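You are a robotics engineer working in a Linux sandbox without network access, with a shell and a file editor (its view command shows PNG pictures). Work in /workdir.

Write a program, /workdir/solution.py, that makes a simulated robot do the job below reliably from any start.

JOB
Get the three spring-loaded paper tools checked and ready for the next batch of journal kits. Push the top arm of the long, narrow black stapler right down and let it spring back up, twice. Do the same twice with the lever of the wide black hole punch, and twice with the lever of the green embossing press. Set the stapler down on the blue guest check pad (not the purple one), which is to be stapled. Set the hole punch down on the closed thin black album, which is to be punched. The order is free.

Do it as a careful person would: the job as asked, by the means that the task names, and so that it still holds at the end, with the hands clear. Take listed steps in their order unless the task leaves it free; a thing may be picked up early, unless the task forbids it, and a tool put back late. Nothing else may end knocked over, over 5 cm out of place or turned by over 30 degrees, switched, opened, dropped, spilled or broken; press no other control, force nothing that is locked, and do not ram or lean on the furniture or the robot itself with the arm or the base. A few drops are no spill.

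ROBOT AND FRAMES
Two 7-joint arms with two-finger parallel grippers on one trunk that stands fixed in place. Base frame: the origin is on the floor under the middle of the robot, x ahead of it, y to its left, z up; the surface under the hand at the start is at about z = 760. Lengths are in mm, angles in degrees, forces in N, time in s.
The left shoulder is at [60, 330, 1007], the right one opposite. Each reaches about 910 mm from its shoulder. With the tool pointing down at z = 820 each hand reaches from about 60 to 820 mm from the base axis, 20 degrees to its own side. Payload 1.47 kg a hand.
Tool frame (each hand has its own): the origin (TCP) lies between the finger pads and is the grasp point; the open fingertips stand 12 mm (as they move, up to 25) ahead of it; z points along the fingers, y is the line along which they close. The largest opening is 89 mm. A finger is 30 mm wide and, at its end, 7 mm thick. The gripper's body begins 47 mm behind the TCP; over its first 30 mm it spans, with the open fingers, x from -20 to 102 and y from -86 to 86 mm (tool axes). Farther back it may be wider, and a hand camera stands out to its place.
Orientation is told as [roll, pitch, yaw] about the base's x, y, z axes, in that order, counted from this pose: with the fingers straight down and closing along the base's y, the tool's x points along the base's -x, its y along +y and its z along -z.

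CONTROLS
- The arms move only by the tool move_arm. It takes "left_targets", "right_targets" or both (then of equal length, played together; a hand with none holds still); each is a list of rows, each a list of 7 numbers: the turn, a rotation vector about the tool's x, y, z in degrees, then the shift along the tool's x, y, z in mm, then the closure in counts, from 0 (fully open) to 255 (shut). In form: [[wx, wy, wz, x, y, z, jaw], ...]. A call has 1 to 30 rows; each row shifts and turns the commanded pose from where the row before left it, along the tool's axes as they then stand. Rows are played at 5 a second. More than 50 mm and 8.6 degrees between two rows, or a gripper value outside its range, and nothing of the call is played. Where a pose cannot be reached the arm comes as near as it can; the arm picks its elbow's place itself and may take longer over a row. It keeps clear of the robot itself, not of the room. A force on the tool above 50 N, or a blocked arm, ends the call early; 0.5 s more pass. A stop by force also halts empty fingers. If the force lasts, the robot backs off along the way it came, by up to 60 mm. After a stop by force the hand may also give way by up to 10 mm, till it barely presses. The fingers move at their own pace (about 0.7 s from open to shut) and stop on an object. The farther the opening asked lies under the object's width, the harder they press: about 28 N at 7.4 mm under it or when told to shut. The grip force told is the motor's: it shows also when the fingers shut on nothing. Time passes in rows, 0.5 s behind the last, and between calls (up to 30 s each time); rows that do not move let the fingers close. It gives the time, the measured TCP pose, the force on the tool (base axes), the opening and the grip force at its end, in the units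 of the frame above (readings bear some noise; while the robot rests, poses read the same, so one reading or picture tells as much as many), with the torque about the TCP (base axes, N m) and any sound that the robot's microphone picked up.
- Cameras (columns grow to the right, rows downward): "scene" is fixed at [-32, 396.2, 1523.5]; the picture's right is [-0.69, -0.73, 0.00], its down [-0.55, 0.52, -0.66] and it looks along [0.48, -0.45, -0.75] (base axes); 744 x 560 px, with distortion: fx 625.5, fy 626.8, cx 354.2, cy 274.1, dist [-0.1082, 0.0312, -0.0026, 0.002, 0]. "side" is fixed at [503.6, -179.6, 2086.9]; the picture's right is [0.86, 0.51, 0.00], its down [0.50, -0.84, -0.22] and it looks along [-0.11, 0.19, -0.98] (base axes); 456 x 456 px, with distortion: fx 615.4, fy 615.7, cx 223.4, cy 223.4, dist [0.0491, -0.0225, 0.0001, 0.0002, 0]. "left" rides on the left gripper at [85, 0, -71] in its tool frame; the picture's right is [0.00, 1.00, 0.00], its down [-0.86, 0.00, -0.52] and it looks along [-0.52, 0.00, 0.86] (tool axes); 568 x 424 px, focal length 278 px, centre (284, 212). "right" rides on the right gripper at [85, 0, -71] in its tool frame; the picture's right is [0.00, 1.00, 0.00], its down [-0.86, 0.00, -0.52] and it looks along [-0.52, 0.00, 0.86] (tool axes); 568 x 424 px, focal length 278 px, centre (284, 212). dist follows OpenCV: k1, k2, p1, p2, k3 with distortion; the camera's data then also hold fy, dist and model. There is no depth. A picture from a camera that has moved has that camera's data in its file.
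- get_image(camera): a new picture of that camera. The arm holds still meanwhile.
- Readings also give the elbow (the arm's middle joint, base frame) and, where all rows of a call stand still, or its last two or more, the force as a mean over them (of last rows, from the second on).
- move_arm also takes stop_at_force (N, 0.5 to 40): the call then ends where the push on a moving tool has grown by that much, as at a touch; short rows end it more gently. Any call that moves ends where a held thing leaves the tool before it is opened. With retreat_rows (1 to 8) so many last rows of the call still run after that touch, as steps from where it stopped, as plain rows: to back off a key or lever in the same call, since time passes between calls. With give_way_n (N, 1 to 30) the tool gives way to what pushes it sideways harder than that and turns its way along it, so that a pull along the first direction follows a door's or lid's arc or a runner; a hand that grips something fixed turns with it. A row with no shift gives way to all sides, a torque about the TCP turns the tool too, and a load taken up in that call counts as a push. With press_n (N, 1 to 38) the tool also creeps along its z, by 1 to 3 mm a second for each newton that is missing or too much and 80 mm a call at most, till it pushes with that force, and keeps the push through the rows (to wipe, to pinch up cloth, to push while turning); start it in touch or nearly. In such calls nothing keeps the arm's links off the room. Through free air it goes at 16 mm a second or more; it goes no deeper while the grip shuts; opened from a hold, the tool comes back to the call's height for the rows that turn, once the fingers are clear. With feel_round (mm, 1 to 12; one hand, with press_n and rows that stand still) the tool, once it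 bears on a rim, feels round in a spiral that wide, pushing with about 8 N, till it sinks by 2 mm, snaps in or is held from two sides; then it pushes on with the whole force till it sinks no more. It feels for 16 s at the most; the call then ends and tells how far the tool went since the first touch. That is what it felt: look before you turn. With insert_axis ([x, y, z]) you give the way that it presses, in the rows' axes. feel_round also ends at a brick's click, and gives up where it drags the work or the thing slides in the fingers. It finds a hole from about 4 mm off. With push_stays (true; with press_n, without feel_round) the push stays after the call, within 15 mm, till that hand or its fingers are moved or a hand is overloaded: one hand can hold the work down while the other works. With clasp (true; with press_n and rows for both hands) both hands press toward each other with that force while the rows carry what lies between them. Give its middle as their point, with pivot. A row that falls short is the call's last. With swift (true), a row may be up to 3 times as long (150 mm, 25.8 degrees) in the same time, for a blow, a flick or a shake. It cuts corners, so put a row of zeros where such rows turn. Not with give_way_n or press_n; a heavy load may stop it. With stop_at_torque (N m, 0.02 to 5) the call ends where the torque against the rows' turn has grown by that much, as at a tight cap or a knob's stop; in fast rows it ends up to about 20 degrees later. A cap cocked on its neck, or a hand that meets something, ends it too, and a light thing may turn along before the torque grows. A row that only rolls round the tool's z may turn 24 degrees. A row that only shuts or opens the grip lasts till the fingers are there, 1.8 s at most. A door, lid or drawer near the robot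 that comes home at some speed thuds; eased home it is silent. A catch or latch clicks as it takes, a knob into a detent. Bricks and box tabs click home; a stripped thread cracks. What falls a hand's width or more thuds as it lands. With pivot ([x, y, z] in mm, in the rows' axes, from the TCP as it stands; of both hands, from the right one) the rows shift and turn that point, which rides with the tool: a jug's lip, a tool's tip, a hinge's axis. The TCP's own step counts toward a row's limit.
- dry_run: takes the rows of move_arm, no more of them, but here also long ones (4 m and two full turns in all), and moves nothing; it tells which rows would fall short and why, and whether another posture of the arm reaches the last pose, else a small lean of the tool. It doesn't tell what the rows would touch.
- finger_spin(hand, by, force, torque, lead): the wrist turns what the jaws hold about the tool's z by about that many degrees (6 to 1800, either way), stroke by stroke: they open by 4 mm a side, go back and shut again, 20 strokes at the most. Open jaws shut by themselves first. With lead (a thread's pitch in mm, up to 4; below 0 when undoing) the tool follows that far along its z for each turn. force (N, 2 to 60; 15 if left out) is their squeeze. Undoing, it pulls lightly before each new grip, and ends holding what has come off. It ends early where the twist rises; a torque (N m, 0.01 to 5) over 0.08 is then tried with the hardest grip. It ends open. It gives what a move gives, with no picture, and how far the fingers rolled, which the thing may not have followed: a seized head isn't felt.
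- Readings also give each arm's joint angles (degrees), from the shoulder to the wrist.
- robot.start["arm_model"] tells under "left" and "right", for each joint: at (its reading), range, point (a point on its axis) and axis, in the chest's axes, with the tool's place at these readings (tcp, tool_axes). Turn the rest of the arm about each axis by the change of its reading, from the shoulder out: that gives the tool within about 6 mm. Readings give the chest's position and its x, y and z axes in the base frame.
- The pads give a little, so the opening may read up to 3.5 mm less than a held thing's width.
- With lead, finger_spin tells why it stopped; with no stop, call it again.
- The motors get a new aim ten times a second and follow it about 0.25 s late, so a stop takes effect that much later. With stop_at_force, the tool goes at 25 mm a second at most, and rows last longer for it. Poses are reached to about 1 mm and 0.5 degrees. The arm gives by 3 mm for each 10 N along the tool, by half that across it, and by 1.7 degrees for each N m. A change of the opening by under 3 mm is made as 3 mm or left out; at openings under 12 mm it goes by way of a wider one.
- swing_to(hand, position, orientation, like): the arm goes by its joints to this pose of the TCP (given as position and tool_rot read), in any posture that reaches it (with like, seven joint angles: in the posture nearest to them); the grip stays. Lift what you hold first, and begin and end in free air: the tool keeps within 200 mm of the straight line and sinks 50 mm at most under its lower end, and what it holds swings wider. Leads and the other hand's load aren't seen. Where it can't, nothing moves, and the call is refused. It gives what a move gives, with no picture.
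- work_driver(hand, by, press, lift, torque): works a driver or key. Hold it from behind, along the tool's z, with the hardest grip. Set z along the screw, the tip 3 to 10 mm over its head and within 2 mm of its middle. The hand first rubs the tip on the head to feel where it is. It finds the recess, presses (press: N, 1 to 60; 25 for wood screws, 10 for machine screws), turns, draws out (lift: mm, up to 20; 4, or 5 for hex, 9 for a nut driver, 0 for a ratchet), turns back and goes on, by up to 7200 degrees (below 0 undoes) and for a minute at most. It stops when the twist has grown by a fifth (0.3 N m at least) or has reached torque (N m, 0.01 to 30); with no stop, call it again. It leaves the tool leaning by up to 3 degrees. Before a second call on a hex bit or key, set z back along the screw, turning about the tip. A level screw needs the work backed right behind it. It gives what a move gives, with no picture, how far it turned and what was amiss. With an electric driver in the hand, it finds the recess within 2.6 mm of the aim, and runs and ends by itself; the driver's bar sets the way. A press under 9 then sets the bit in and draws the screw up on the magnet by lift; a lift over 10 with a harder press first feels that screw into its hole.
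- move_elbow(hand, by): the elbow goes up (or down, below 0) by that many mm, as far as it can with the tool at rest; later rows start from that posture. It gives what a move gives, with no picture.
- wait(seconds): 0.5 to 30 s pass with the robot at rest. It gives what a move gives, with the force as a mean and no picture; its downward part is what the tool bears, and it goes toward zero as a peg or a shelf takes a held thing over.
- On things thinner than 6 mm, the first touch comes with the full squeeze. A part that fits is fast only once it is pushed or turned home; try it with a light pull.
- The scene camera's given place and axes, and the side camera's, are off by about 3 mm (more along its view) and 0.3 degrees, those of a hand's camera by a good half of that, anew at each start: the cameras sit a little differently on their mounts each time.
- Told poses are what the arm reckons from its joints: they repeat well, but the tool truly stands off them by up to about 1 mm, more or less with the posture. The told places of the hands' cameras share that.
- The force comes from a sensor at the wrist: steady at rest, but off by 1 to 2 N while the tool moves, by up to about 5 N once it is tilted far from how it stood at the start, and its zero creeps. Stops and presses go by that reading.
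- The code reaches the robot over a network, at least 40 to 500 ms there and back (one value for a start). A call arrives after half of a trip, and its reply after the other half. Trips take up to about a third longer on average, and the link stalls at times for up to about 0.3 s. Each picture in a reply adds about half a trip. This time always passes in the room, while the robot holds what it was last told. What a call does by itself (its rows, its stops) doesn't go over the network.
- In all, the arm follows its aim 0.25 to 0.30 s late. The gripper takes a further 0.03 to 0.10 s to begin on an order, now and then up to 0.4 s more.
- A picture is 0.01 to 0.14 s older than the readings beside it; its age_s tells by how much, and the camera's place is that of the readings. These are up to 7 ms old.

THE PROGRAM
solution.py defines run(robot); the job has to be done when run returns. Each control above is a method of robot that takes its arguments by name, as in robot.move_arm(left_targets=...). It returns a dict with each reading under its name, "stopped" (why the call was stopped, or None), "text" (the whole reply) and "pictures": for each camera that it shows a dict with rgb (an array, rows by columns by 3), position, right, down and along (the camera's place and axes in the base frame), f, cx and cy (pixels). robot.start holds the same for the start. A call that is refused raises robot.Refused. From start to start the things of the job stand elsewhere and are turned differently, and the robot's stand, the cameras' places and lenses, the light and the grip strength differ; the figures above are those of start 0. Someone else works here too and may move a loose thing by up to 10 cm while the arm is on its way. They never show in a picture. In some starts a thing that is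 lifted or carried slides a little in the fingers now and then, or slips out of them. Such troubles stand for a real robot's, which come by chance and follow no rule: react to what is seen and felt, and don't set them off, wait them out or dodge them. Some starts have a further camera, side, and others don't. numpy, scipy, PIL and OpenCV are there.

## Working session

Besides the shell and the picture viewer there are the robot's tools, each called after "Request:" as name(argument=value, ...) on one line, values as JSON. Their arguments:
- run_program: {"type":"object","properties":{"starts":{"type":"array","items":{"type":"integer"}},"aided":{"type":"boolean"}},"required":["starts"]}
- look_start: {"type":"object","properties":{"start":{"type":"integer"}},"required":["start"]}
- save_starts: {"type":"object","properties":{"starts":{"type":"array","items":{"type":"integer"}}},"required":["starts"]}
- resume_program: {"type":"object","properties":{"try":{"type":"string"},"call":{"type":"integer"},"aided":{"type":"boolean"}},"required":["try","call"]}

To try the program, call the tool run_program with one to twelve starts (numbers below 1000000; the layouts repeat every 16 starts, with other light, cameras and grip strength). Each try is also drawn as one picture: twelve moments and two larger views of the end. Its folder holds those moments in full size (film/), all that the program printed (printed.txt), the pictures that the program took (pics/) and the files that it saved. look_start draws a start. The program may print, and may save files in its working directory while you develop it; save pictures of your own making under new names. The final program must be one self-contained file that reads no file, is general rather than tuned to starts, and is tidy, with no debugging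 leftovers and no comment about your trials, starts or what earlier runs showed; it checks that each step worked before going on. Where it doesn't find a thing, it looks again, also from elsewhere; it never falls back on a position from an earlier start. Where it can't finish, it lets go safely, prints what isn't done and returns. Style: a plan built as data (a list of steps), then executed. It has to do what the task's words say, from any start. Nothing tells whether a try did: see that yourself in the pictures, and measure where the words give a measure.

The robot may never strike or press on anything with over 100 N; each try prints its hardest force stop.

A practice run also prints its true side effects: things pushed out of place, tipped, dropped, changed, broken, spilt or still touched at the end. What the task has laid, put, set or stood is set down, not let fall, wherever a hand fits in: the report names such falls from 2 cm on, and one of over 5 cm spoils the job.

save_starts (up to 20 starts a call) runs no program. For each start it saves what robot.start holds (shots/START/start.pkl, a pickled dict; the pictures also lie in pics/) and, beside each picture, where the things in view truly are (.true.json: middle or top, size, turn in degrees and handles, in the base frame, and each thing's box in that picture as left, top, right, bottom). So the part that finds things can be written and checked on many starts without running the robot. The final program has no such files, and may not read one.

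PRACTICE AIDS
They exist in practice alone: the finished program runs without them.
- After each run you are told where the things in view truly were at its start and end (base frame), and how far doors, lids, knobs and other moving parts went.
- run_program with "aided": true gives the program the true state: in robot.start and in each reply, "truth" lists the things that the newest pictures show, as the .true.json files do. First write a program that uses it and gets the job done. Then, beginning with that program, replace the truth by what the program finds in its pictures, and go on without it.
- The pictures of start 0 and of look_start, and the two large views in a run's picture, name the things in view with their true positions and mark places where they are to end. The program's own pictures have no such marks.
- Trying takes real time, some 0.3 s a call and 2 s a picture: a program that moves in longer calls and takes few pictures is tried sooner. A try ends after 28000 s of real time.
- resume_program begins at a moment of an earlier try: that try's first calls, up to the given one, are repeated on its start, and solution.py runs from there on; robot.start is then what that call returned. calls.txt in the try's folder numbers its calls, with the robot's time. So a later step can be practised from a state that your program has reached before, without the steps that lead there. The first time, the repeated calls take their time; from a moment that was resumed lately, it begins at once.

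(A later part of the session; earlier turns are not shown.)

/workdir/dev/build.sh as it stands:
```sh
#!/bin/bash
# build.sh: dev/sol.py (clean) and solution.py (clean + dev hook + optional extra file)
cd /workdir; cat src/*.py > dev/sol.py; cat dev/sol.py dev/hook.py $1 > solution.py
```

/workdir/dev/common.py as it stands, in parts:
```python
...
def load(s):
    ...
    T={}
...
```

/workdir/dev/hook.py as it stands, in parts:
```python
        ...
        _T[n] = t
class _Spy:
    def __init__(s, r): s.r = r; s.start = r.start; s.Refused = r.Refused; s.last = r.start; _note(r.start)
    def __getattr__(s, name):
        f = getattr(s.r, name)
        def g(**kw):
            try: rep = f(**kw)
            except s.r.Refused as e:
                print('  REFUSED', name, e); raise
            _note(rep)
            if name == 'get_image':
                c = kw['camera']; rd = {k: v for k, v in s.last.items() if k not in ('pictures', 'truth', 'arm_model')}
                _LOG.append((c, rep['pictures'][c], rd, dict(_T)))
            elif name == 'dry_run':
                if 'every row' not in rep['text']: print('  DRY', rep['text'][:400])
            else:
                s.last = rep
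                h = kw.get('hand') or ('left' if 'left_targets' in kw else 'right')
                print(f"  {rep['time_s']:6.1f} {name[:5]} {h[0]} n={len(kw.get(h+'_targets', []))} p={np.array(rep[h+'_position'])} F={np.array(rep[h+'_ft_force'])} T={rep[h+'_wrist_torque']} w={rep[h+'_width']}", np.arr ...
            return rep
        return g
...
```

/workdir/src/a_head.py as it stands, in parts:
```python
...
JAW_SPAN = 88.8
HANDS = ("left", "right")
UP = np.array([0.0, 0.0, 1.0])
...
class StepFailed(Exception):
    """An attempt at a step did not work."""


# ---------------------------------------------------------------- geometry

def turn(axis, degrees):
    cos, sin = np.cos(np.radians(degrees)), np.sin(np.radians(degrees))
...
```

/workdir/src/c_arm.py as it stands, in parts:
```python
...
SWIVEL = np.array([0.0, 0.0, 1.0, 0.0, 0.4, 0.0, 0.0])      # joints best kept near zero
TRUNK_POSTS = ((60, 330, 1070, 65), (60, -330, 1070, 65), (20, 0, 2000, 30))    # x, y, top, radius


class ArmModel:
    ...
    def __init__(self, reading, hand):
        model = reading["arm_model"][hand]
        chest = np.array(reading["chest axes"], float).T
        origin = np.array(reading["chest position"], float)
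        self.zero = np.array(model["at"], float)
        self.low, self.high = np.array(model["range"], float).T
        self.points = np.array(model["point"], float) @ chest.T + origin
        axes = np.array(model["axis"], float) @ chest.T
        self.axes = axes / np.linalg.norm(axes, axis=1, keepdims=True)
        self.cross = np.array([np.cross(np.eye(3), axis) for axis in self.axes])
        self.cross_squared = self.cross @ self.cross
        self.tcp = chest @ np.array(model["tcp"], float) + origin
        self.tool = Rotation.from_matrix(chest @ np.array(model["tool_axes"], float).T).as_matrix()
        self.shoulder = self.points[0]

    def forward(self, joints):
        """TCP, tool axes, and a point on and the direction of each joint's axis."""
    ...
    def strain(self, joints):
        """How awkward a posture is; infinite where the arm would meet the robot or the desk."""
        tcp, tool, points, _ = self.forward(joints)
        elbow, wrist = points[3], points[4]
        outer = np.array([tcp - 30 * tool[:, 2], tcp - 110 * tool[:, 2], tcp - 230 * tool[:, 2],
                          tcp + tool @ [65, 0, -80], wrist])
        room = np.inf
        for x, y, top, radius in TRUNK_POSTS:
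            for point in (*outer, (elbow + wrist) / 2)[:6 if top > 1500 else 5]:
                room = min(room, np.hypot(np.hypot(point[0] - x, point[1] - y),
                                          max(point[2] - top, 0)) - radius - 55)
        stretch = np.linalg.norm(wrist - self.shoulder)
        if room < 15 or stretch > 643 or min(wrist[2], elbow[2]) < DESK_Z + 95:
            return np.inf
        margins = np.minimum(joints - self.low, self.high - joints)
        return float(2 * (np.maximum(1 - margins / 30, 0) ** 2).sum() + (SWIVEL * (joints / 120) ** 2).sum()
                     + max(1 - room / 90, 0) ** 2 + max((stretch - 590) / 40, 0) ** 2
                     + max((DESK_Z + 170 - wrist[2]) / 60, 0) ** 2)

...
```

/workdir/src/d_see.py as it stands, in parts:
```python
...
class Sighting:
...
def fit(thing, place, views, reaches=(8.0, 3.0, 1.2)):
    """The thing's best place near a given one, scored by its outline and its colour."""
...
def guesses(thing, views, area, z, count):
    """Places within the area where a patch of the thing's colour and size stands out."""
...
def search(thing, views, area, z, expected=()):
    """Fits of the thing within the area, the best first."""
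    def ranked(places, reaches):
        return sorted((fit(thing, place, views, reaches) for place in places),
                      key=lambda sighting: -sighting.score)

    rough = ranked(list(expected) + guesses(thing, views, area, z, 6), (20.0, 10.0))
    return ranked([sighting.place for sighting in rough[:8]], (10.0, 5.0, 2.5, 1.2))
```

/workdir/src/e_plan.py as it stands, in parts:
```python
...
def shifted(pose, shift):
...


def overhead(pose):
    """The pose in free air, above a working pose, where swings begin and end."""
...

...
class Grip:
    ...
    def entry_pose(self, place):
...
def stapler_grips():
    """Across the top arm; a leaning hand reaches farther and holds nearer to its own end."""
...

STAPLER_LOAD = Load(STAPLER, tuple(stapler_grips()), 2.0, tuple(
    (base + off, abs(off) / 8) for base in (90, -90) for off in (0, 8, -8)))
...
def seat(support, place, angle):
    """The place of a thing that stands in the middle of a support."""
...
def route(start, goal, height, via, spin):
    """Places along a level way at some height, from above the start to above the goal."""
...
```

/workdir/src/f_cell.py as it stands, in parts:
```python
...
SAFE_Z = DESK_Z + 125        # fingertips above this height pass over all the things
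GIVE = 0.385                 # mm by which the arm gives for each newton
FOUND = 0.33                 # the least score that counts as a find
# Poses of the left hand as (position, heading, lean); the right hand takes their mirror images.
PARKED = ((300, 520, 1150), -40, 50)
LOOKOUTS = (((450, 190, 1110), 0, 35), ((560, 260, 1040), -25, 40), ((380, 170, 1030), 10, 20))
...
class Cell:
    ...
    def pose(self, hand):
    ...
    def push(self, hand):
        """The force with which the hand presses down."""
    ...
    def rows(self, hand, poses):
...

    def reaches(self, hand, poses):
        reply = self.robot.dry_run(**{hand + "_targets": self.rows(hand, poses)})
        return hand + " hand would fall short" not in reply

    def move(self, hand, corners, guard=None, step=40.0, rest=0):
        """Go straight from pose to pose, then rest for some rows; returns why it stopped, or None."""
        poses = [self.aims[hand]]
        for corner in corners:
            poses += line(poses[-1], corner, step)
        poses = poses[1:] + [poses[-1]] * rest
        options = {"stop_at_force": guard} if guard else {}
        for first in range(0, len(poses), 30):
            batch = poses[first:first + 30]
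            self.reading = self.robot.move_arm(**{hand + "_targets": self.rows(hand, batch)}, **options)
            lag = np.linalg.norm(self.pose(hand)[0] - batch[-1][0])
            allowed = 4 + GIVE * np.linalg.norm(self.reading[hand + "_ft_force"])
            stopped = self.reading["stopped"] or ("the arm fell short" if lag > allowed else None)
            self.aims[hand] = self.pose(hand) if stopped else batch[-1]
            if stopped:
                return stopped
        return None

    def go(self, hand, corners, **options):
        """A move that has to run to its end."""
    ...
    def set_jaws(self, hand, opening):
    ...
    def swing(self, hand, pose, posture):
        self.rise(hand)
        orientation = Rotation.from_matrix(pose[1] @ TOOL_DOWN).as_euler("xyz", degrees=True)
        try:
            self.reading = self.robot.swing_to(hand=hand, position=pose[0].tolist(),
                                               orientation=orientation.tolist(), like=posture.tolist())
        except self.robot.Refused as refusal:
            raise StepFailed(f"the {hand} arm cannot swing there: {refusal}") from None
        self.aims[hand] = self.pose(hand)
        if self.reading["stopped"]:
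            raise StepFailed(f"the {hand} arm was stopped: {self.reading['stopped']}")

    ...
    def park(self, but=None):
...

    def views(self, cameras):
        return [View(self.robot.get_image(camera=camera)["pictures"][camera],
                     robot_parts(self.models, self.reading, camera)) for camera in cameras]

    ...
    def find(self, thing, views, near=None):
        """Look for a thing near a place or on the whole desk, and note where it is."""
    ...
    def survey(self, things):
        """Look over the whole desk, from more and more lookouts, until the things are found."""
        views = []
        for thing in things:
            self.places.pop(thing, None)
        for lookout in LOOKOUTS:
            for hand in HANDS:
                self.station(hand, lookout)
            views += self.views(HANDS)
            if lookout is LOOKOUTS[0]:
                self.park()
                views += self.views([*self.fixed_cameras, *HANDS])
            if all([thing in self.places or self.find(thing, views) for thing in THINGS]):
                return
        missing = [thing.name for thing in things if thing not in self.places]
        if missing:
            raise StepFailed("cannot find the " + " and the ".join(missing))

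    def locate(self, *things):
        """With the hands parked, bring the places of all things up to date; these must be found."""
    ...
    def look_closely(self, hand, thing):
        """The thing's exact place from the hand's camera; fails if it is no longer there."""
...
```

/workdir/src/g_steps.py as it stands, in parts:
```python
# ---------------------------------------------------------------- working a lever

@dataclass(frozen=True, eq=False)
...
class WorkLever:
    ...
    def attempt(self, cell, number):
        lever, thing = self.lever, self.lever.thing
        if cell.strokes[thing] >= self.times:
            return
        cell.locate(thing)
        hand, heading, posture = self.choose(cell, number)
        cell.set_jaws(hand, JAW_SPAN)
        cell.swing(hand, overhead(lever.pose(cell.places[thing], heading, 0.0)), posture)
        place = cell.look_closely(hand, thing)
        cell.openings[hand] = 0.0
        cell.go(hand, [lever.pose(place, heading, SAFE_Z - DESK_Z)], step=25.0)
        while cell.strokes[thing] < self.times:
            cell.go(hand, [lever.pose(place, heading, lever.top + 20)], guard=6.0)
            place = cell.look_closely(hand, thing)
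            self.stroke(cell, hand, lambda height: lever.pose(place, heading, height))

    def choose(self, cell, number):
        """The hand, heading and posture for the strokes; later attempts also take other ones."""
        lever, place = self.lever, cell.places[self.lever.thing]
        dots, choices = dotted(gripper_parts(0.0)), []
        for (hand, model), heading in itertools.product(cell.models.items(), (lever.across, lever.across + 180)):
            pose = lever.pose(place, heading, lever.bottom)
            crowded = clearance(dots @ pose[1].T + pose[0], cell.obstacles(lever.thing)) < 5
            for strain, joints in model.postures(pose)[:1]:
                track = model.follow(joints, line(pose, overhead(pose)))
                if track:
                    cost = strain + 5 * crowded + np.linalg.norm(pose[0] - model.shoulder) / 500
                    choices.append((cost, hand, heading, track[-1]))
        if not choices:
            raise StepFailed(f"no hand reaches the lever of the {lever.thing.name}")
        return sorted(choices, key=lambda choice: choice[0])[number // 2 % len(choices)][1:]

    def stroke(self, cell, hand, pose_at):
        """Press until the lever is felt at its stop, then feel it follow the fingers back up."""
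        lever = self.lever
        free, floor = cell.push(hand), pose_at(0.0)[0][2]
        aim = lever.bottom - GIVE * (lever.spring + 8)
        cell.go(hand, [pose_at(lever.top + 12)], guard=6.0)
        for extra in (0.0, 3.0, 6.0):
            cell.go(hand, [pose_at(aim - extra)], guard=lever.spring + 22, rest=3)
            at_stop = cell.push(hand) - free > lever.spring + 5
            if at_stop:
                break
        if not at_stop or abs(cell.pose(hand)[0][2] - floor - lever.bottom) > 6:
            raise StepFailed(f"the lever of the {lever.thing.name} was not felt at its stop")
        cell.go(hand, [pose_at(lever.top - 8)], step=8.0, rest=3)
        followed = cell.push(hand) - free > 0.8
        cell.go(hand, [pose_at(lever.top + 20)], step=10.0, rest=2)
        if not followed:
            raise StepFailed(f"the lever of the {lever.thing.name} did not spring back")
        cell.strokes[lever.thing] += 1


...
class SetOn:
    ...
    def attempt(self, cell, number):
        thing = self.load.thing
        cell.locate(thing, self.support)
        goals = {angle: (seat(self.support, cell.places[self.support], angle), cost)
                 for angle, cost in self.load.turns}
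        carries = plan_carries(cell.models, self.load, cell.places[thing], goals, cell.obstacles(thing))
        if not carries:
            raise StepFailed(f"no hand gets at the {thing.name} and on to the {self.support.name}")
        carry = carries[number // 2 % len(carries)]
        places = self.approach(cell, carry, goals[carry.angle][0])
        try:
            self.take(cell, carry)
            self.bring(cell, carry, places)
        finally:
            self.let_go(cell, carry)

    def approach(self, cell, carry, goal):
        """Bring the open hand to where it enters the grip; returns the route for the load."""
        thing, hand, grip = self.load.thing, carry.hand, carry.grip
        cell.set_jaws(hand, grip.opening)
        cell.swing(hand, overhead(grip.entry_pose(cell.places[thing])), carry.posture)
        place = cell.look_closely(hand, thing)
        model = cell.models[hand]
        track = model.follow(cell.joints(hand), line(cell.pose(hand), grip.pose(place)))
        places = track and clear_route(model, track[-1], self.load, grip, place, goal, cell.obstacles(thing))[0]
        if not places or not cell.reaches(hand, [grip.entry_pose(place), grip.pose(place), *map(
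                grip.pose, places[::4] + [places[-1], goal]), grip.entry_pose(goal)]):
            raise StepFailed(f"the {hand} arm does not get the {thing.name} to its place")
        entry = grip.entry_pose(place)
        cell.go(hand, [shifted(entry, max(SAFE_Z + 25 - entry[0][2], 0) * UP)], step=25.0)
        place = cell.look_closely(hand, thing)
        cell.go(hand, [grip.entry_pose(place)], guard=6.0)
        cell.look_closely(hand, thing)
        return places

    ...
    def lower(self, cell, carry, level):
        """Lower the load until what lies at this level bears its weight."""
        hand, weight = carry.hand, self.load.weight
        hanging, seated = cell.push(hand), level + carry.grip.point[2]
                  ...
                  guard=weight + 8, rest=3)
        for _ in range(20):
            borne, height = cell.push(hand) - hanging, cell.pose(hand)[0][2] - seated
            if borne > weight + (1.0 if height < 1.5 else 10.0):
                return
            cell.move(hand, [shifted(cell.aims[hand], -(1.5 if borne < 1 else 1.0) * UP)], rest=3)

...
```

```bash
cd /workdir; python3 - <<'E'
def sub(p,a,b,n=1):
    s=open(p).read(); assert a in s,(p,a); open(p,'w').write(s.replace(a,b))
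sub('src/a_head.py','''    """An attempt at a step did not work."""
''','''    """An attempt at a step did not work."""


class OutOfReach(StepFailed):
    """The chosen hand or posture does not get there; another one may."""
''')
sub('src/c_arm.py','''TRUNK_POSTS = ((60, 330, 1070, 65), (60, -330, 1070, 65), (20, 0, 2000, 30))    # x, y, top, radius
''','''# The robot's own shoulder, middle post and other arm, as the left arm meets them: x, y, top, radius.
TRUNK_POSTS = ((60, 330, 1070, 65), (20, 0, 2000, 30), (50, -300, 1350, 90))
''')
sub('src/c_arm.py','''        self.shoulder = self.points[0]
''','''        self.shoulder = self.points[0]
        self.posts = np.array(TRUNK_POSTS) * [1, np.sign(self.shoulder[1]), 1, 1]
''')
sub('src/c_arm.py','''        for x, y, top, radius in TRUNK_POSTS:
            for point in (*outer, (elbow + wrist) / 2)[:6 if top > 1500 else 5]:''','''        for x, y, top, radius in self.posts:
            for point in (*outer, (elbow + wrist) / 2)[:6 if top > 1200 else 5]:''')
sub('src/f_cell.py',"PARKED = ((300, 520, 1150), -40, 50)","PARKED = ((380, 450, 1130), -50, 62)")
sub('src/f_cell.py',"allowed = 4 + GIVE * np.linalg.norm(self.reading[hand + \"_ft_force\"])","allowed = 5 + 1.2 * np.linalg.norm(self.reading[hand + \"_ft_force\"])")
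sub('src/f_cell.py',"GIVE = 0.385                 # mm by which the arm gives for each newton","GIVE = 0.45                  # mm by which the arm gives for each newton, at the least")
sub('src/f_cell.py','raise StepFailed(f"the {hand} arm cannot swing','raise OutOfReach(f"the {hand} arm cannot swing')
sub('src/f_cell.py','''        self.park()
        views = self.views([*self.fixed_cameras, *HANDS])
        for thing in list(self.places):
            if not self.find(thing, views, self.places[thing]) and thing in things:
                del self.places[thing]
''','''        if self.places:
            self.park()
            views = self.views([*self.fixed_cameras, *HANDS])
            for thing in list(self.places):
                if not self.find(thing, views, self.places[thing]) and thing in things:
                    del self.places[thing]
''')
sub('src/d_see.py','''    def ranked(places, reaches):
        return sorted((fit(thing, place, views, reaches) for place in places),
                      key=lambda sighting: -sighting.score)

    rough = ranked(list(expected) + guesses(thing, views, area, z, 6), (20.0, 10.0))
    return ranked([sighting.place for sighting in rough[:8]], (10.0, 5.0, 2.5, 1.2))
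''','''    rough = sorted((fit(thing, place, views, (20.0, 10.0)) for place in guesses(thing, views, area, z, 6)),
                   key=lambda sighting: -sighting.score)
    sightings = [fit(thing, sighting.place, views, (10.0, 5.0, 2.5, 1.2)) for sighting in rough[:8]]
    for place in expected:
        sighting = fit(thing, place, views)
        sightings.append(replace(sighting, score=1.12 * sighting.score))
    return sorted(sightings, key=lambda sighting: -sighting.score)
''')
sub('src/d_see.py','"""Fits of the thing within the area, the best first."""','"""Fits of the thing within the area, the best first; those at expected places count for more."""')
g='src/g_steps.py'
sub(g,'''        cell.locate(thing)
        hand, heading, posture = self.choose(cell, number)
        cell.set_jaws(hand, JAW_SPAN)
        cell.swing(hand, overhead(lever.pose(cell.places[thing], heading, 0.0)), posture)
        place = cell.look_closely(hand, thing)
''','''        if number or thing not in cell.places:
            cell.locate(thing)
        hand, heading = first_workable(self.choices(cell), number, lambda choice: self.approach(cell, *choice))
        place = cell.look_closely(hand, thing)
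''')
sub(g,'''    def choose(self, cell, number):
        """The hand, heading and posture for the strokes; later attempts also take other ones."""
''','''    def choices(self, cell):
        """Hands with their headings and postures for the strokes, the best first."""
''')
sub(g,'''        if not choices:
            raise StepFailed(f"no hand reaches the lever of the {lever.thing.name}")
        return sorted(choices, key=lambda choice: choice[0])[number // 2 % len(choices)][1:]
''','''        return [choice[1:] for choice in sorted(choices, key=lambda choice: choice[0])]

    def approach(self, cell, hand, heading, posture):
        lowest = self.lever.pose(cell.places[self.lever.thing], heading, self.lever.bottom)
        cell.bring_overhead(hand, lowest, posture, JAW_SPAN)
        cell.check_reach(hand, [lowest])
        return hand, heading
''')
sub(g,'''        aim = lever.bottom - GIVE * (lever.spring + 8)
        cell.go(hand, [pose_at(lever.top + 12)], guard=6.0)
        for extra in (0.0, 3.0, 6.0):
            cell.go(hand, [pose_at(aim - extra)], guard=lever.spring + 22, rest=3)
            at_stop = cell.push(hand) - free > lever.spring + 5
            if at_stop:
                break
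        if not at_stop or abs(cell.pose(hand)[0][2] - floor - lever.bottom) > 6:
''','''        aim, missing = lever.bottom, lever.spring + 5
        for _ in range(4):
            aim -= GIVE * (missing + 3)
            cell.go(hand, [pose_at(aim)], guard=lever.spring + 22, rest=3)
            missing = lever.spring + 5 - (cell.push(hand) - free)
            height = cell.pose(hand)[0][2] - floor
            if missing <= 0 or height < lever.bottom - 6:
                break
        if missing > 0 or abs(height - lever.bottom) > 6:
''')
sub(g,'''# ---------------------------------------------------------------- working a lever
''','''def first_workable(choices, number, begin):
    """Begin with the first choice that is in reach; later attempts at a step prefer other choices."""
    skip = number // 2 % max(len(choices), 1)
    for choice in choices[skip:] + choices[:skip]:
        try:
            return begin(choice)
        except OutOfReach:
            continue
    raise OutOfReach("no hand gets there")


# ---------------------------------------------------------------- working a lever
''')
sub(g,'''        if not carries:
            raise StepFailed(f"no hand gets at the {thing.name} and on to the {self.support.name}")
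        carry = carries[number // 2 % len(carries)]
        places = self.approach(cell, carry, goals[carry.angle][0])
''','''        carry, places = first_workable(carries, number, lambda carry: self.approach(cell, carry))
''')
sub(g,'''    def approach(self, cell, carry, goal):
        """Bring the open hand to where it enters the grip; returns the route for the load."""
        thing, hand, grip = self.load.thing, carry.hand, carry.grip
        cell.set_jaws(hand, grip.opening)
        cell.swing(hand, overhead(grip.entry_pose(cell.places[thing])), carry.posture)
''','''    def approach(self, cell, carry):
        """Bring the open hand to where it enters the grip; returns the carry and the load's route."""
        thing, hand, grip = self.load.thing, carry.hand, carry.grip
        goal = seat(self.support, cell.places[self.support], carry.angle)
        cell.bring_overhead(hand, grip.entry_pose(cell.places[thing]), carry.posture, grip.opening)
''')
sub(g,'''        if not places or not cell.reaches(hand, [grip.entry_pose(place), grip.pose(place), *map(
                grip.pose, places[::4] + [places[-1], goal]), grip.entry_pose(goal)]):
            raise StepFailed(f"the {hand} arm does not get the {thing.name} to its place")
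''','''        if not places:
            raise OutOfReach(f"there is no clear way for the {thing.name}")
        cell.check_reach(hand, [grip.entry_pose(place), *map(grip.pose, [place, *places[::4], places[-1], goal]),
                                grip.entry_pose(goal)])
''')
sub(g,'''        cell.look_closely(hand, thing)
        return places
''','''        cell.look_closely(hand, thing)
        return carry, places
''')
sub(g,"if borne > weight + (1.0 if height < 1.5 else 10.0):","if borne > weight + (0.7 if height < 1.5 else 4.0):")
sub(g,"cell.move(hand, [shifted(cell.aims[hand], -(1.5 if borne < 1 else 1.0) * UP)], rest=3)","cell.move(hand, [shifted(cell.aims[hand], -1.8 * UP)], rest=3)")
sub('src/e_plan.py',"tuple(stapler_grips()), 2.0,","tuple(stapler_grips()), 2.7,")
f='src/f_cell.py'
sub(f,'''    def reaches(self, hand, poses):
        reply = self.robot.dry_run(**{hand + "_targets": self.rows(hand, poses)})
        return hand + " hand would fall short" not in reply
''','''    def check_reach(self, hand, poses):
        if hand + " hand would fall short" in self.robot.dry_run(**{hand + "_targets": self.rows(hand, poses)}):
            raise OutOfReach(f"the {hand} arm would fall short")
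''')
sub(f,'''    def views(self, cameras):''','''    def bring_overhead(self, hand, pose, posture, opening):
        """Park the other hand and bring this one into free air above a working pose."""
        self.park(but=hand)
        self.swing(hand, overhead(pose), posture)
        if self.openings[hand] != opening:
            self.set_jaws(hand, opening)

    def views(self, cameras):''')
sub('dev/hook.py',"rep['stopped'] or '', rep.get('sound', '') or '')","""rep['stopped'] or '', _held(rep, h))""")
sub('dev/hook.py',"class _Spy:","""def _held(rep, h):
    out = ' '.join(l for l in rep['text'].splitlines() if 'sound' in l.lower() or 'heard' in l.lower())
    if rep[h+'_position'][2] < 900 and rep[h+'_width'] > 1:
        c = [t for t in rep.get('truth', None) or [] if t['name'] in ('stapler', 'hole punch') and np.linalg.norm(np.subtract(t['centre'], rep[h+'_position'])) < 110]
        for t in c: out += f" | {t['name'][:2]} {np.array(t['centre'])} y{t['yaw']:.0f} t{t['tilt']} f{t['foot_top_z'][0]:.0f}"
    return out
class _Spy:""")
E
dev/build.sh; python3 -c "import solution"
```

```text
(no output)
```

Request:
run_program(starts=[1,2,7,15], aided=true)

```text
start 1: the program ran to its end; ended at 211 s after 110 calls; force stops 0; side effects: none; picture: runs/008_start1/film.png
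truly, at the start (base frame, mm): stapler arm middle [635.0, 114.0, 801.0], turned to -0.0 degrees (shut 0.0, open 9.0); hole punch lever middle [487.0, -198.0, 818.0], turned to -0.0 degrees (shut 0.0, open 16.0); embossing press lever middle [567.0, -330.0, 808.0], turned to -13.0 degrees (shut -13.0, open 0.0); stapler middle [636.0, 114.0, 776.0], turned 156.0 degrees; guest check pad middle [830.0, -47.0, 771.0], turned -126.0 degrees; hole punch middle [497.0, -195.0, 779.0], turned -73.0 degrees; black album middle [776.0, -184.0, 766.0], turned 88.0 degrees; embossing press middle [585.0, -330.0, 781.0], turned -90.0 degrees
truly, at the end (base frame, mm): stapler arm middle [828.0, -47.0, 815.0], turned to -0.0 degrees (shut 0.0, open 9.0); hole punch lever middle [777.0, -194.0, 830.0], turned to -0.0 degrees (shut 0.0, open 16.0); embossing press lever middle [568.0, -330.0, 808.0], turned to -13.0 degrees (shut -13.0, open 0.0); stapler middle [830.0, -48.0, 789.0], turned 145.0 degrees; guest check pad middle [830.0, -47.0, 770.0], turned -126.0 degrees; hole punch middle [777.0, -184.0, 791.0], turned -1.0 degrees; black album middle [776.0, -184.0, 766.0], turned 88.0 degrees; embossing press middle [585.0, -330.0, 781.0], turned -90.0 degrees
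truly, parts that move: stapler arm turns from 0 (shut) to 9 (open) degrees: -0 at the start, -0 to 9 on the way, -0 at the end; hole punch lever turns from 0 (shut) to 16 (open) degrees: -0 at the start, -0 to 16 on the way, -0 at the end; embossing press lever turns from -13 (shut) to 0 (open) degrees: -13 at the start, -13 to 0 on the way, -13 at the end; top check of the blue pad turns from 0 (shut) to 170 (open) degrees: -0 at the start, -0 to -0 on the way, -0 at the end; top check of the purple pad turns from 0 (shut) to 170 (open) degrees: -0 at the start, -0 to -0 on the way, -0 at the end; black album cover turns from 0 (shut) to 178 (open) degrees: -0 at the start, -0 to -0 on the way, -0 at the end
r -1.7,-1.0,0.4
   166.7 swing r n=0 p=[487.2 -99.4 980.2] F=[-1.6  0.4  0.2] T=[0.0, -0.11, 0.18] w=0.0 [ 40.  24.  12.  96. -49. 100. 134.]  
   168.5 move_ r n=3 p=[487.2 -99.6 980.1] F=[-1.7  0.2  0.3] T=[0.01, -0.12, 0.21] w=62.1   
  see#27 hole punc v1 (498,-193,760,-72) 0.94/0.59 err 0.3,2.4,0.8
   170.2 move_ r n=3 p=[489.4 -97.1 909.8] F=[-1.2  0.1  0.4] T=[0.04, -0.07, 0.15] w=62.1   
  see#28 hole punc v1 (498,-193,760,-73) 0.93/0.49 err 0.0,2.1,0.4
   175.4 move_ r n=3 p=[489.4 -96.6 803.3] F=[-1.3  0.2  0.2] T=[0.02, -0.09, 0.17] w=62.1    | ho [ 498. -195.  779.] y-73 t0 f760
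  see#29 hole punc v1 (498,-193,760,-74) 0.81/0.38 err -0.3,1.8,-1.2
   178.6 move_ r n=5 p=[ 500.8 -128.9  803.3] F=[-1.6  0.2  0.2] T=[0.02, -0.11, 0.19] w=62.1    | ho [ 498. -195.  779.] y-73 t0 f760
   180.3 move_ r n=3 p=[ 500.6 -128.5  803.5] F=[-1.6  0.4  0.3] T=[-0.01, -0.28, 0.2] w=44.4    | ho [ 498. -196.  779.] y-73 t0 f760
   181.9 move_ r n=5 p=[ 501.2 -128.2  812.2] F=[-1.3  0.3 -3.8] T=[0.22, -0.1, 0.15] w=44.4    | ho [ 499. -195.  786.] y-72 t3 f763
   192.7 move_ r n=17 p=[ 714.1 -160.4  834.5] F=[-1.3  1.4 -3.7] T=[-0.03, 0.14, -0.16] w=44.1    | ho [ 777. -184.  809.] y-1 t3 f787
   194.7 move_ r n=4 p=[ 714.5 -160.3  818.6] F=[-1.1  1.5 -1.9] T=[-0.15, -0.01, -0.17] w=44.1    | ho [ 778. -184.  793.] y-1 t2 f772
   196.1 move_ r n=4 p=[ 714.3 -160.1  817.4] F=[-1.7  1.8 -0.1] T=[-0.27, -0.19, -0.18] w=44.1    | ho [ 778. -184.  793.] y-1 t2 f772
   197.5 move_ r n=4 p=[ 714.  -160.   815.8] F=[-2.1  1.7  0.7] T=[-0.2, -0.28, -0.12] w=44.1    | ho [ 778. -184.  792.] y-1 t1 f772
   199.0 move_ r n=4 p=[ 713.8 -159.6  814.6] F=[-2.2  1.7  1.7] T=[-0.16, -0.36, -0.17] w=44.1    | ho [ 778. -184.  791.] y-1 t0 f772
   201.2 move_ r n=3 p=[ 713.6 -159.6  814.3] F=[-1.4  1.6  0.3] T=[-0.11, -0.06, -0.19] w=61.5    | ho [ 777. -184.  791.] y-1 t0 f772
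   203.5 move_ r n=1 p=[ 674.7 -158.3  812.7] F=[-1.   1.4  0.1] T=[-0.11, -0.06, -0.17] w=61.5    | ho [ 777. -184.  791.] y-1 t0 f772
   205.5 move_ r n=7 p=[ 674.  -160.1  979.3] F=[-1.3  1.4  0.1] T=[-0.11, -0.09, -0.17] w=61.5   
   210.7 swing r n=0 p=[ 380.  -450.3 1129.6] F=[-0.8  1.8 -0.5] T=[-0.07, -0.08, -0.24] w=61.5 [ -46.  -27.  -10.  133.   54.   94. -111.]  
done: work the lever of the stapler 2 times
done: work the lever of the hole punch 2 times
done: work the lever of the embossing press 2 times
done: set the stapler on the blue guest check pad
done: set the hole punch on the black album

start 2: the program ran to its end; ended at 303 s after 131 calls; force stops 0; side effects: none; picture: runs/008_start2/film.png
truly, at the start (base frame, mm): stapler arm middle [358.0, 225.0, 801.0], turned to -0.0 degrees (shut 0.0, open 9.0); hole punch lever middle [354.0, 63.0, 818.0], turned to -0.0 degrees (shut 0.0, open 16.0); embossing press lever middle [418.0, -180.0, 808.0], turned to -13.0 degrees (shut -13.0, open 0.0); stapler middle [359.0, 226.0, 776.0], turned -126.0 degrees; guest check pad middle [680.0, 103.0, 771.0], turned -126.0 degrees; hole punch middle [352.0, 73.0, 779.0], turned 10.0 degrees; black album middle [812.0, -72.0, 766.0], turned -79.0 degrees; embossing press middle [435.0, -180.0, 781.0], turned -90.0 degrees; kraft backing card middle [625.0, -235.0, 760.0], turned -92.0 degrees; top check of the blue pad middle [675.0, 106.0, 774.0], turned to -0.0 degrees (shut 0.0, open 170.0); sleigh envelope middle [654.0, 326.0, 765.0], turned -113.0 degrees; top check of the purple pad middle [683.0, 107.0, 767.0], turned to -0.0 degrees (shut 0.0, open 170.0); guest check pad middle [688.0, 105.0, 764.0], turned -115.0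 degrees; teddy bear envelope middle [693.0, 318.0, 766.0], turned -113.0 degrees; order card middle [750.0, -235.0, 760.0], turned -88.0 degrees; framed journal card middle [625.0, -380.0, 760.0], turned -2.0 degrees
truly, at the end (base frame, mm): stapler arm middle [683.0, 102.0, 815.0], turned to -0.0 degrees (shut 0.0, open 9.0); hole punch lever middle [820.0, -66.0, 830.0], turned to -0.0 degrees (shut 0.0, open 16.0); embossing press lever middle [418.0, -180.0, 808.0], turned to -13.0 degrees (shut -13.0, open 0.0); stapler middle [682.0, 104.0, 790.0], turned -36.0 degrees; guest check pad middle [679.0, 103.0, 770.0], turned -126.0 degrees; hole punch middle [819.0, -76.0, 791.0], turned 175.0 degrees; black album middle [812.0, -72.0, 766.0], turned -79.0 degrees; framed journal card middle [625.0, -380.0, 760.0], turned -2.0 degrees
truly, parts that move: stapler arm turns from 0 (shut) to 9 (open) degrees: -0 at the start, -0 to 9 on the way, -0 at the end; hole punch lever turns from 0 (shut) to 16 (open) degrees: -0 at the start, -0 to 16 on the way, -0 at the end; embossing press lever turns from -13 (shut) to 0 (open) degrees: -13 at the start, -13 to 0 on the way, -13 at the end; top check of the blue pad turns from 0 (shut) to 170 (open) degrees: -0 at the start, -0 to -0 on the way, -0 at the end; top check of the purple pad turns from 0 (shut) to 170 (open) degrees: -0 at the start, -0 to -0 on the way, -0 at the end; black album cover turns from 0 (shut) to 178 (open) degrees: -0 at the start, -0 to -0 on the way, -0 at the end; red marbled book cover turns from 0 (shut) to 178 (open) degrees: -0 at the start, -0 to -0 on the way, -0 at the end; blue ink pad lid turns from 0 (shut) to 180 (open) degrees: 180 at the start, 180 to 180 on the way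, 180 at the end
0.42 err 1.1,-1.5,0.2
  see#38 hole punc v4 (353,72,760,11) 0.69/0.48 err 0.8,-0.7,0.6
   235.9 swing l n=0 p=[441.3 111.4 979.7] F=[-0.2 -0.4  0.8] T=[0.05, -0.06, -0.04] w=72.9 [  10.   30.    9.   80.   20.  114. -149.]  
   238.5 move_ l n=3 p=[441.  110.6 979.6] F=[ 0.  -0.4  0.7] T=[0.05, -0.05, -0.04] w=61.6   
  see#39 hole punc v1 (354,74,760,10) 0.70/0.45 err 1.6,1.0,0.0
   241.6 move_ l n=3 p=[442.6 109.3 910.9] F=[0.3 0.  1.1] T=[0.02, -0.08, 0.01] w=61.6   
  see#40 hole punc v1 (353,74,760,10) 0.66/0.41 err 0.8,0.7,0.0
   247.9 move_ l n=3 p=[442.1 109.3 805.1] F=[0.1 0.  0.8] T=[0.02, -0.06, 0.02] w=61.6    | ho [352.  73. 779.] y10 t0 f760
  see#41 hole punc v1 (354,74,760,10) 0.55/0.40 err 2.4,1.2,0.3
   252.0 move_ l n=5 p=[412.3 105.  805.2] F=[-0.1 -0.4  0.8] T=[0.05, -0.07, -0.03] w=61.6    | ho [352.  73. 779.] y10 t0 f760
   254.0 move_ l n=3 p=[412.5 105.  805.2] F=[0.5 0.3 0.9] T=[0.14, -0.04, -0.16] w=44.0    | ho [352.  72. 779.] y10 t0 f760
   256.0 move_ l n=5 p=[412.4 105.2 815. ] F=[ 0.  -0.3 -2.8] T=[0.17, -0.31, -0.03] w=44.0    | ho [352.  72. 788.] y10 t1 f769
   276.6 move_ l n=30 p=[732.1 -81.1 925.5] F=[-0.2 -1.6 -3.6] T=[0.11, 0.2, 0.16] w=44.0   
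   279.1 move_ l n=4 p=[749.7 -93.9 926. ] F=[-0.3 -1.8 -3.5] T=[0.1, 0.2, 0.17] w=44.0   
   284.9 move_ l n=6 p=[749.8 -93.2 820.4] F=[-0.3 -1.6 -3.3] T=[0.09, 0.22, 0.16] w=44.0    | ho [818. -76. 794.] y175 t1 f774
   286.6 move_ l n=4 p=[750.  -93.4 819.4] F=[-0.2 -1.9 -3.3] T=[0.11, 0.24, 0.19] w=44.0    | ho [819. -76. 793.] y175 t1 f773
   288.4 move_ l n=4 p=[750.  -93.1 817.9] F=[-0.4 -1.8 -1.7] T=[0.14, 0.01, 0.22] w=44.0    | ho [819. -76. 791.] y175 t1 f772
   290.2 move_ l n=4 p=[750.  -93.5 816.6] F=[-0.6 -1.8  1.3] T=[0.19, -0.1, 0.31] w=44.0    | ho [819. -76. 791.] y175 t0 f772
   292.4 move_ l n=3 p=[749.9 -93.4 816.5] F=[-0.2 -1.9  0. ] T=[0.16, -0.06, 0.2] w=61.6    | ho [819. -76. 791.] y175 t0 f772
   295.7 move_ l n=1 p=[712.5 -90.6 816.9] F=[-0.2 -1.6  0. ] T=[0.14, -0.06, 0.16] w=61.6   
   298.9 move_ l n=7 p=[712.2 -90.8 980.8] F=[-0.2 -1.9 -0.1] T=[0.15, -0.08, 0.19] w=61.6   
   302.6 swing l n=0 p=[ 380.2  449.4 1129.7] F=[-0.3 -1.8  0.7] T=[0.16, 0.04, 0.14] w=61.6 [ -43.  -27.  -12.  133.   54.   93. -110.]  
done: work the lever of the stapler 2 times
done: work the lever of the hole punch 2 times
done: work the lever of the embossing press 2 times
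done: set the stapler on the blue guest check pad
done: set the hole punch on the black album

start 7: the program ran to its end; ended at 227 s after 122 calls; force stops 0; side effects: none; picture: runs/008_start7/film.png
truly, at the start (base frame, mm): stapler arm middle [559.0, 129.0, 801.0], turned to -0.0 degrees (shut 0.0, open 9.0); hole punch lever middle [393.0, 52.0, 818.0], turned to -0.0 degrees (shut 0.0, open 16.0); embossing press lever middle [468.0, -280.0, 808.0], turned to -13.0 degrees (shut -13.0, open 0.0); stapler middle [559.0, 130.0, 776.0], turned -95.0 degrees; guest check pad middle [730.0, 3.0, 771.0], turned -126.0 degrees; hole punch middle [393.0, 42.0, 779.0], turned -178.0 degrees; black album middle [676.0, -134.0, 766.0], turned 88.0 degrees; embossing press middle [485.0, -280.0, 781.0], turned -90.0 degrees; sleigh envelope middle [704.0, 226.0, 765.0], turned -113.0 degrees; grey receipt card middle [724.0, 313.0, 769.0], turned -92.0 degrees; teddy bear envelope middle [743.0, 218.0, 766.0], turned -113.0 degrees
truly, at the end (base frame, mm): stapler arm middle [730.0, 7.0, 815.0], turned to -0.0 degrees (shut 0.0, open 9.0); hole punch lever middle [681.0, -120.0, 830.0], turned to -0.0 degrees (shut 0.0, open 16.0); embossing press lever middle [468.0, -280.0, 808.0], turned to -13.0 degrees (shut -13.0, open 0.0); stapler middle [731.0, 6.0, 790.0], turned 144.0 degrees; guest check pad middle [730.0, 3.0, 770.0], turned -126.0 degrees; hole punch middle [680.0, -130.0, 791.0], turned 177.0 degrees; black album middle [676.0, -134.0, 766.0], turned 88.0 degrees; embossing press middle [485.0, -280.0, 781.0], turned -90.0 degrees
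truly, parts that move: stapler arm turns from 0 (shut) to 9 (open) degrees: -0 at the start, -0 to 9 on the way, -0 at the end; hole punch lever turns from 0 (shut) to 16 (open) degrees: -0 at the start, -0 to 16 on the way, -0 at the end; embossing press lever turns from -13 (shut) to 0 (open) degrees: -13 at the start, -13 to 0 on the way, -13 at the end; black album cover turns from 0 (shut) to 178 (open) degrees: -0 at the start, -0 to -0 on the way, -0 at the end; top check of the blue pad turns from 0 (shut) to 170 (open) degrees: -0 at the start, -0 to -0 on the way, -0 at the end; top check of the purple pad turns from 0 (shut) to 170 (open) degrees: -0 at the start, -0 to -0 on the way, -0 at the end
4
  see#32 blue gues v4 (729,4,768,-126) 0.68/0.38 err -0.6,1.5,0.4
   178.1 swing r n=0 p=[300.9  16.4 980.4] F=[0.5 0.1 0.1] T=[-0.01, 0.07, 0.0] w=0.0 [ 63. -20.  10. 146. -60.  51. 109.]  
   179.9 move_ r n=3 p=[300.7  16.4 980.3] F=[0.3 0.1 0.1] T=[-0.01, 0.05, 0.0] w=62.4   
  see#33 hole punc v1 (393,40,760,-178) 0.79/0.51 err 0.4,-1.7,0.2
   181.6 move_ r n=3 p=[300.1  14.3 909.3] F=[0.2 0.2 0.3] T=[-0.01, 0.07, 0.0] w=62.4   
  see#34 hole punc v1 (394,40,760,-178) 0.87/0.43 err 0.9,-1.7,-0.1
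   186.8 move_ r n=3 p=[300.1  15.4 804.6] F=[0.5 0.1 0.5] T=[-0.01, 0.12, 0.0] w=62.4    | ho [393.  42. 779.] y-178 t0 f760
  see#35 hole punc v1 (392,41,760,-178) 0.83/0.34 err -0.5,-1.4,-0.2
   189.9 move_ r n=5 p=[330.2  17.1 804.6] F=[0.2 0.3 0.4] T=[-0.03, 0.08, -0.03] w=62.4    | ho [393.  42. 779.] y-178 t0 f760
   191.5 move_ r n=3 p=[330.4  17.2 804.7] F=[-1.4  0.3  0.2] T=[-0.15, 0.07, -0.04] w=44.0    | ho [396.  41. 779.] y-178 t0 f760
   193.1 move_ r n=5 p=[330.3  17.2 814.3] F=[ 0.4 -0.2 -3.6] T=[-0.05, 0.3, 0.04] w=44.0    | ho [396.  41. 789.] y-178 t0 f769
   209.1 move_ r n=20 p=[ 613.1 -149.6  836.2] F=[ 0.2  0.3 -3.8] T=[-0.09, 0.26, -0.02] w=44.0    | ho [ 680. -130.  811.] y178 t1 f791
   211.0 move_ r n=4 p=[ 612.9 -149.1  818.8] F=[ 0.6  0.2 -3.4] T=[-0.07, 0.35, -0.01] w=44.0    | ho [ 680. -130.  793.] y178 t1 f773
   212.4 move_ r n=4 p=[ 613.  -149.8  817.2] F=[ 0.3 -0.1 -3.5] T=[-0.06, 0.29, 0.03] w=44.0    | ho [ 680. -131.  792.] y178 t1 f772
   213.9 move_ r n=4 p=[ 613.2 -149.8  816.9] F=[ 0.6  0.5 -0.9] T=[-0.12, 0.23, 0.02] w=44.0    | ho [ 680. -131.  791.] y178 t1 f772
   215.3 move_ r n=4 p=[ 613.3 -149.7  816.7] F=[-0.8  0.5  3.5] T=[-0.24, 0.22, 0.0] w=44.0    | ho [ 680. -131.  791.] y178 t0 f772
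   218.3 move_ r n=3 p=[ 612.4 -150.5  816. ] F=[0.3 0.3 0.5] T=[-0.01, 0.1, -0.02] w=61.6    | ho [ 680. -130.  791.] y177 t0 f772
   220.5 move_ r n=1 p=[ 574.9 -148.   814. ] F=[0.5 0.  0.4] T=[0.01, 0.11, 0.01] w=61.6    | ho [ 680. -130.  791.] y177 t0 f772
   222.5 move_ r n=7 p=[ 574.4 -148.1  978.4] F=[0.3 0.3 0.3] T=[-0.02, 0.07, -0.03] w=61.6   
   227.4 swing r n=0 p=[ 380.2 -450.5 1130.2] F=[0.2 0.3 0.1] T=[-0.04, 0.04, 0.01] w=61.6 [ -44.  -27.  -12.  133.   54.   93. -110.]  
done: work the lever of the stapler 2 times
done: work the lever of the hole punch 2 times
done: work the lever of the embossing press 2 times
done: set the stapler on the blue guest check pad
done: set the hole punch on the black album

start 15: the program ran to its end; ended at 211 s after 109 calls; force stops 0; side effects: none; picture: runs/008_start15/film.png
truly, at the start (base frame, mm): stapler arm middle [392.0, 124.0, 801.0], turned to -0.0 degrees (shut 0.0, open 9.0); hole punch lever middle [402.0, -70.0, 818.0], turned to -0.0 degrees (shut 0.0, open 16.0); embossing press lever middle [368.0, -230.0, 808.0], turned to -13.0 degrees (shut -13.0, open 0.0); stapler middle [391.0, 125.0, 776.0], turned -67.0 degrees; guest check pad middle [630.0, 53.0, 771.0], turned -126.0 degrees; hole punch middle [408.0, -79.0, 779.0], turned -146.0 degrees; black album middle [670.0, -134.0, 766.0], turned 83.0 degrees; embossing press middle [385.0, -230.0, 781.0], turned -90.0 degrees; top check of the blue pad middle [625.0, 56.0, 774.0], turned to -0.0 degrees (shut 0.0, open 170.0); top check of the purple pad middle [633.0, 57.0, 767.0], turned to -0.0 degrees (shut 0.0, open 170.0); guest check pad middle [638.0, 55.0, 764.0], turned -115.0 degrees; sleigh envelope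 middle [604.0, 276.0, 765.0], turned -113.0 degrees; teddy bear envelope middle [643.0, 268.0, 766.0], turned -113.0 degrees; coffee dyed paper middle [690.0, 203.0, 763.0], turned -90.0 degrees; kraft backing card middle [575.0, -285.0, 760.0], turned -92.0 degrees; cactus envelope middle [678.0, 256.0, 766.0], turned -114.0 degrees
truly, at the end (base frame, mm): stapler arm middle [631.0, 53.0, 815.0], turned to -0.0 degrees (shut 0.0, open 9.0); hole punch lever middle [669.0, -146.0, 830.0], turned to -0.0 degrees (shut 0.0, open 16.0); embossing press lever middle [368.0, -230.0, 808.0], turned to -13.0 degrees (shut -13.0, open 0.0); stapler middle [630.0, 54.0, 790.0], turned -36.0 degrees; guest check pad middle [630.0, 53.0, 770.0], turned -126.0 degrees; hole punch middle [670.0, -136.0, 791.0], turned -7.0 degrees; black album middle [670.0, -134.0, 766.0], turned 83.0 degrees; framed journal card middle [575.0, -430.0, 760.0], turned -2.0 degrees; embossing press middle [385.0, -230.0, 781.0], turned -90.0 degrees; manila tag card middle [624.0, 417.0, 768.0], turned -80.0 degrees; grey receipt card middle [624.0, 364.0, 769.0], turned -92.0 degrees
truly, parts that move: stapler arm turns from 0 (shut) to 9 (open) degrees: -0 at the start, -0 to 9 on the way, -0 at the end; hole punch lever turns from 0 (shut) to 16 (open) degrees: -0 at the start, -0 to 16 on the way, -0 at the end; embossing press lever turns from -13 (shut) to 0 (open) degrees: -13 at the start, -13 to 0 on the way, -13 at the end; top check of the blue pad turns from 0 (shut) to 170 (open) degrees: -0 at the start, -0 to -0 on the way, -0 at the end; top check of the purple pad turns from 0 (shut) to 170 (open) degrees: -0 at the start, -0 to -0 on the way, -0 at the end; black album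 cover turns from 0 (shut) to 178 (open) degrees: -0 at the start, -0 to -0 on the way, -0 at the end; red marbled book cover turns from 0 (shut) to 178 (open) degrees: -0 at the start, -0 to -0 on the way, -0 at the end
4
  see#26 blue gues v4 (628,54,768,-126) 0.75/0.43 err -1.7,0.9,0.4
   167.7 swing l n=0 p=[495.6 -44.5 980.1] F=[0.2 0.5 0.3] T=[-0.01, 0.0, 0.05] w=72.7 [  20.   42.    6.   64.   38.  102. -123.]  
   170.1 move_ l n=3 p=[495.5 -45.3 979.6] F=[ 0.  -0.2  0.1] T=[0.04, 0.0, -0.02] w=61.6   
  see#27 hole punc v1 (409,-80,760,-147) 0.85/0.55 err 1.3,-0.5,-1.1
   172.2 move_ l n=3 p=[499.4 -48.4 910.1] F=[0.2 0.  0.2] T=[0.02, 0.01, -0.01] w=61.6   
  see#28 hole punc v1 (410,-80,760,-147) 0.76/0.44 err 2.1,-0.5,-1.1
   177.7 move_ l n=3 p=[500.3 -47.5 804.6] F=[0.1 0.1 0.3] T=[0.01, -0.01, 0.01] w=61.6    | ho [408. -79. 779.] y-146 t0 f760
  see#29 hole punc v1 (410,-79,760,-148) 0.74/0.34 err 2.3,-0.2,-1.8
   181.1 move_ l n=5 p=[474.7 -65.3 804.6] F=[ 0.6  0.4 -0.3] T=[0.01, 0.0, -0.02] w=61.6    | ho [408. -79. 779.] y-146 t0 f760
   182.8 move_ l n=3 p=[475.1 -64.9 804.5] F=[1.3 1.8 0.2] T=[-0.08, -0.1, -0.02] w=44.5    | ho [408. -81. 779.] y-147 t0 f760
   184.6 move_ l n=5 p=[474.8 -65.8 813.5] F=[ 0.   0.2 -3.7] T=[0.06, -0.24, 0.02] w=43.9    | ho [409. -82. 785.] y-147 t4 f762
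   193.7 move_ l n=28 p=[ 608.4 -104.6  836.6] F=[ 0.1 -0.1 -4. ] T=[0.13, 0.21, 0.03] w=43.9    | ho [ 669. -134.  807.] y-7 t5 f783
   195.7 move_ l n=4 p=[ 608.5 -105.7  821.1] F=[-0.6  1.4  0. ] T=[-0.12, -0.17, 0.13] w=43.9    | ho [ 670. -135.  794.] y-7 t3 f772
   197.4 move_ l n=4 p=[ 608.3 -105.4  819.3] F=[-1.3  1.1 -0.1] T=[-0.02, -0.1, 0.08] w=43.9    | ho [ 670. -135.  793.] y-7 t2 f772
   198.9 move_ l n=4 p=[ 608.3 -105.8  816.8] F=[-1.8  1.3  0.4] T=[0.03, -0.15, 0.1] w=43.9    | ho [ 670. -136.  791.] y-7 t0 f772
   200.4 move_ l n=4 p=[ 608.4 -105.9  816.3] F=[-1.   0.7  2.7] T=[0.06, -0.13, 0.11] w=43.9    | ho [ 670. -136.  791.] y-7 t0 f772
   202.8 move_ l n=3 p=[ 608.2 -105.9  815.9] F=[ 0.   0.  -0.1] T=[0.0, 0.0, 0.0] w=61.6    | ho [ 670. -136.  791.] y-7 t0 f772
   205.2 move_ l n=1 p=[ 571.7 -100.5  813.9] F=[ 0.  -0.1 -0.5] T=[0.01, -0.04, 0.01] w=61.6    | ho [ 670. -136.  791.] y-7 t0 f772
   207.5 move_ l n=7 p=[ 571.6 -100.2  979.8] F=[0. 0. 0.] T=[0.0, 0.0, 0.0] w=61.6   
   211.2 swing l n=0 p=[ 380.1  449.8 1129.6] F=[0.1 0.  0. ] T=[0.01, 0.02, 0.0] w=61.6 [ -43.  -27.  -12.  133.   54.   93. -110.]  
done: work the lever of the stapler 2 times
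done: work the lever of the hole punch 2 times
done: work the lever of the embossing press 2 times
done: set the stapler on the blue guest check pad
done: set the hole punch on the black album
```

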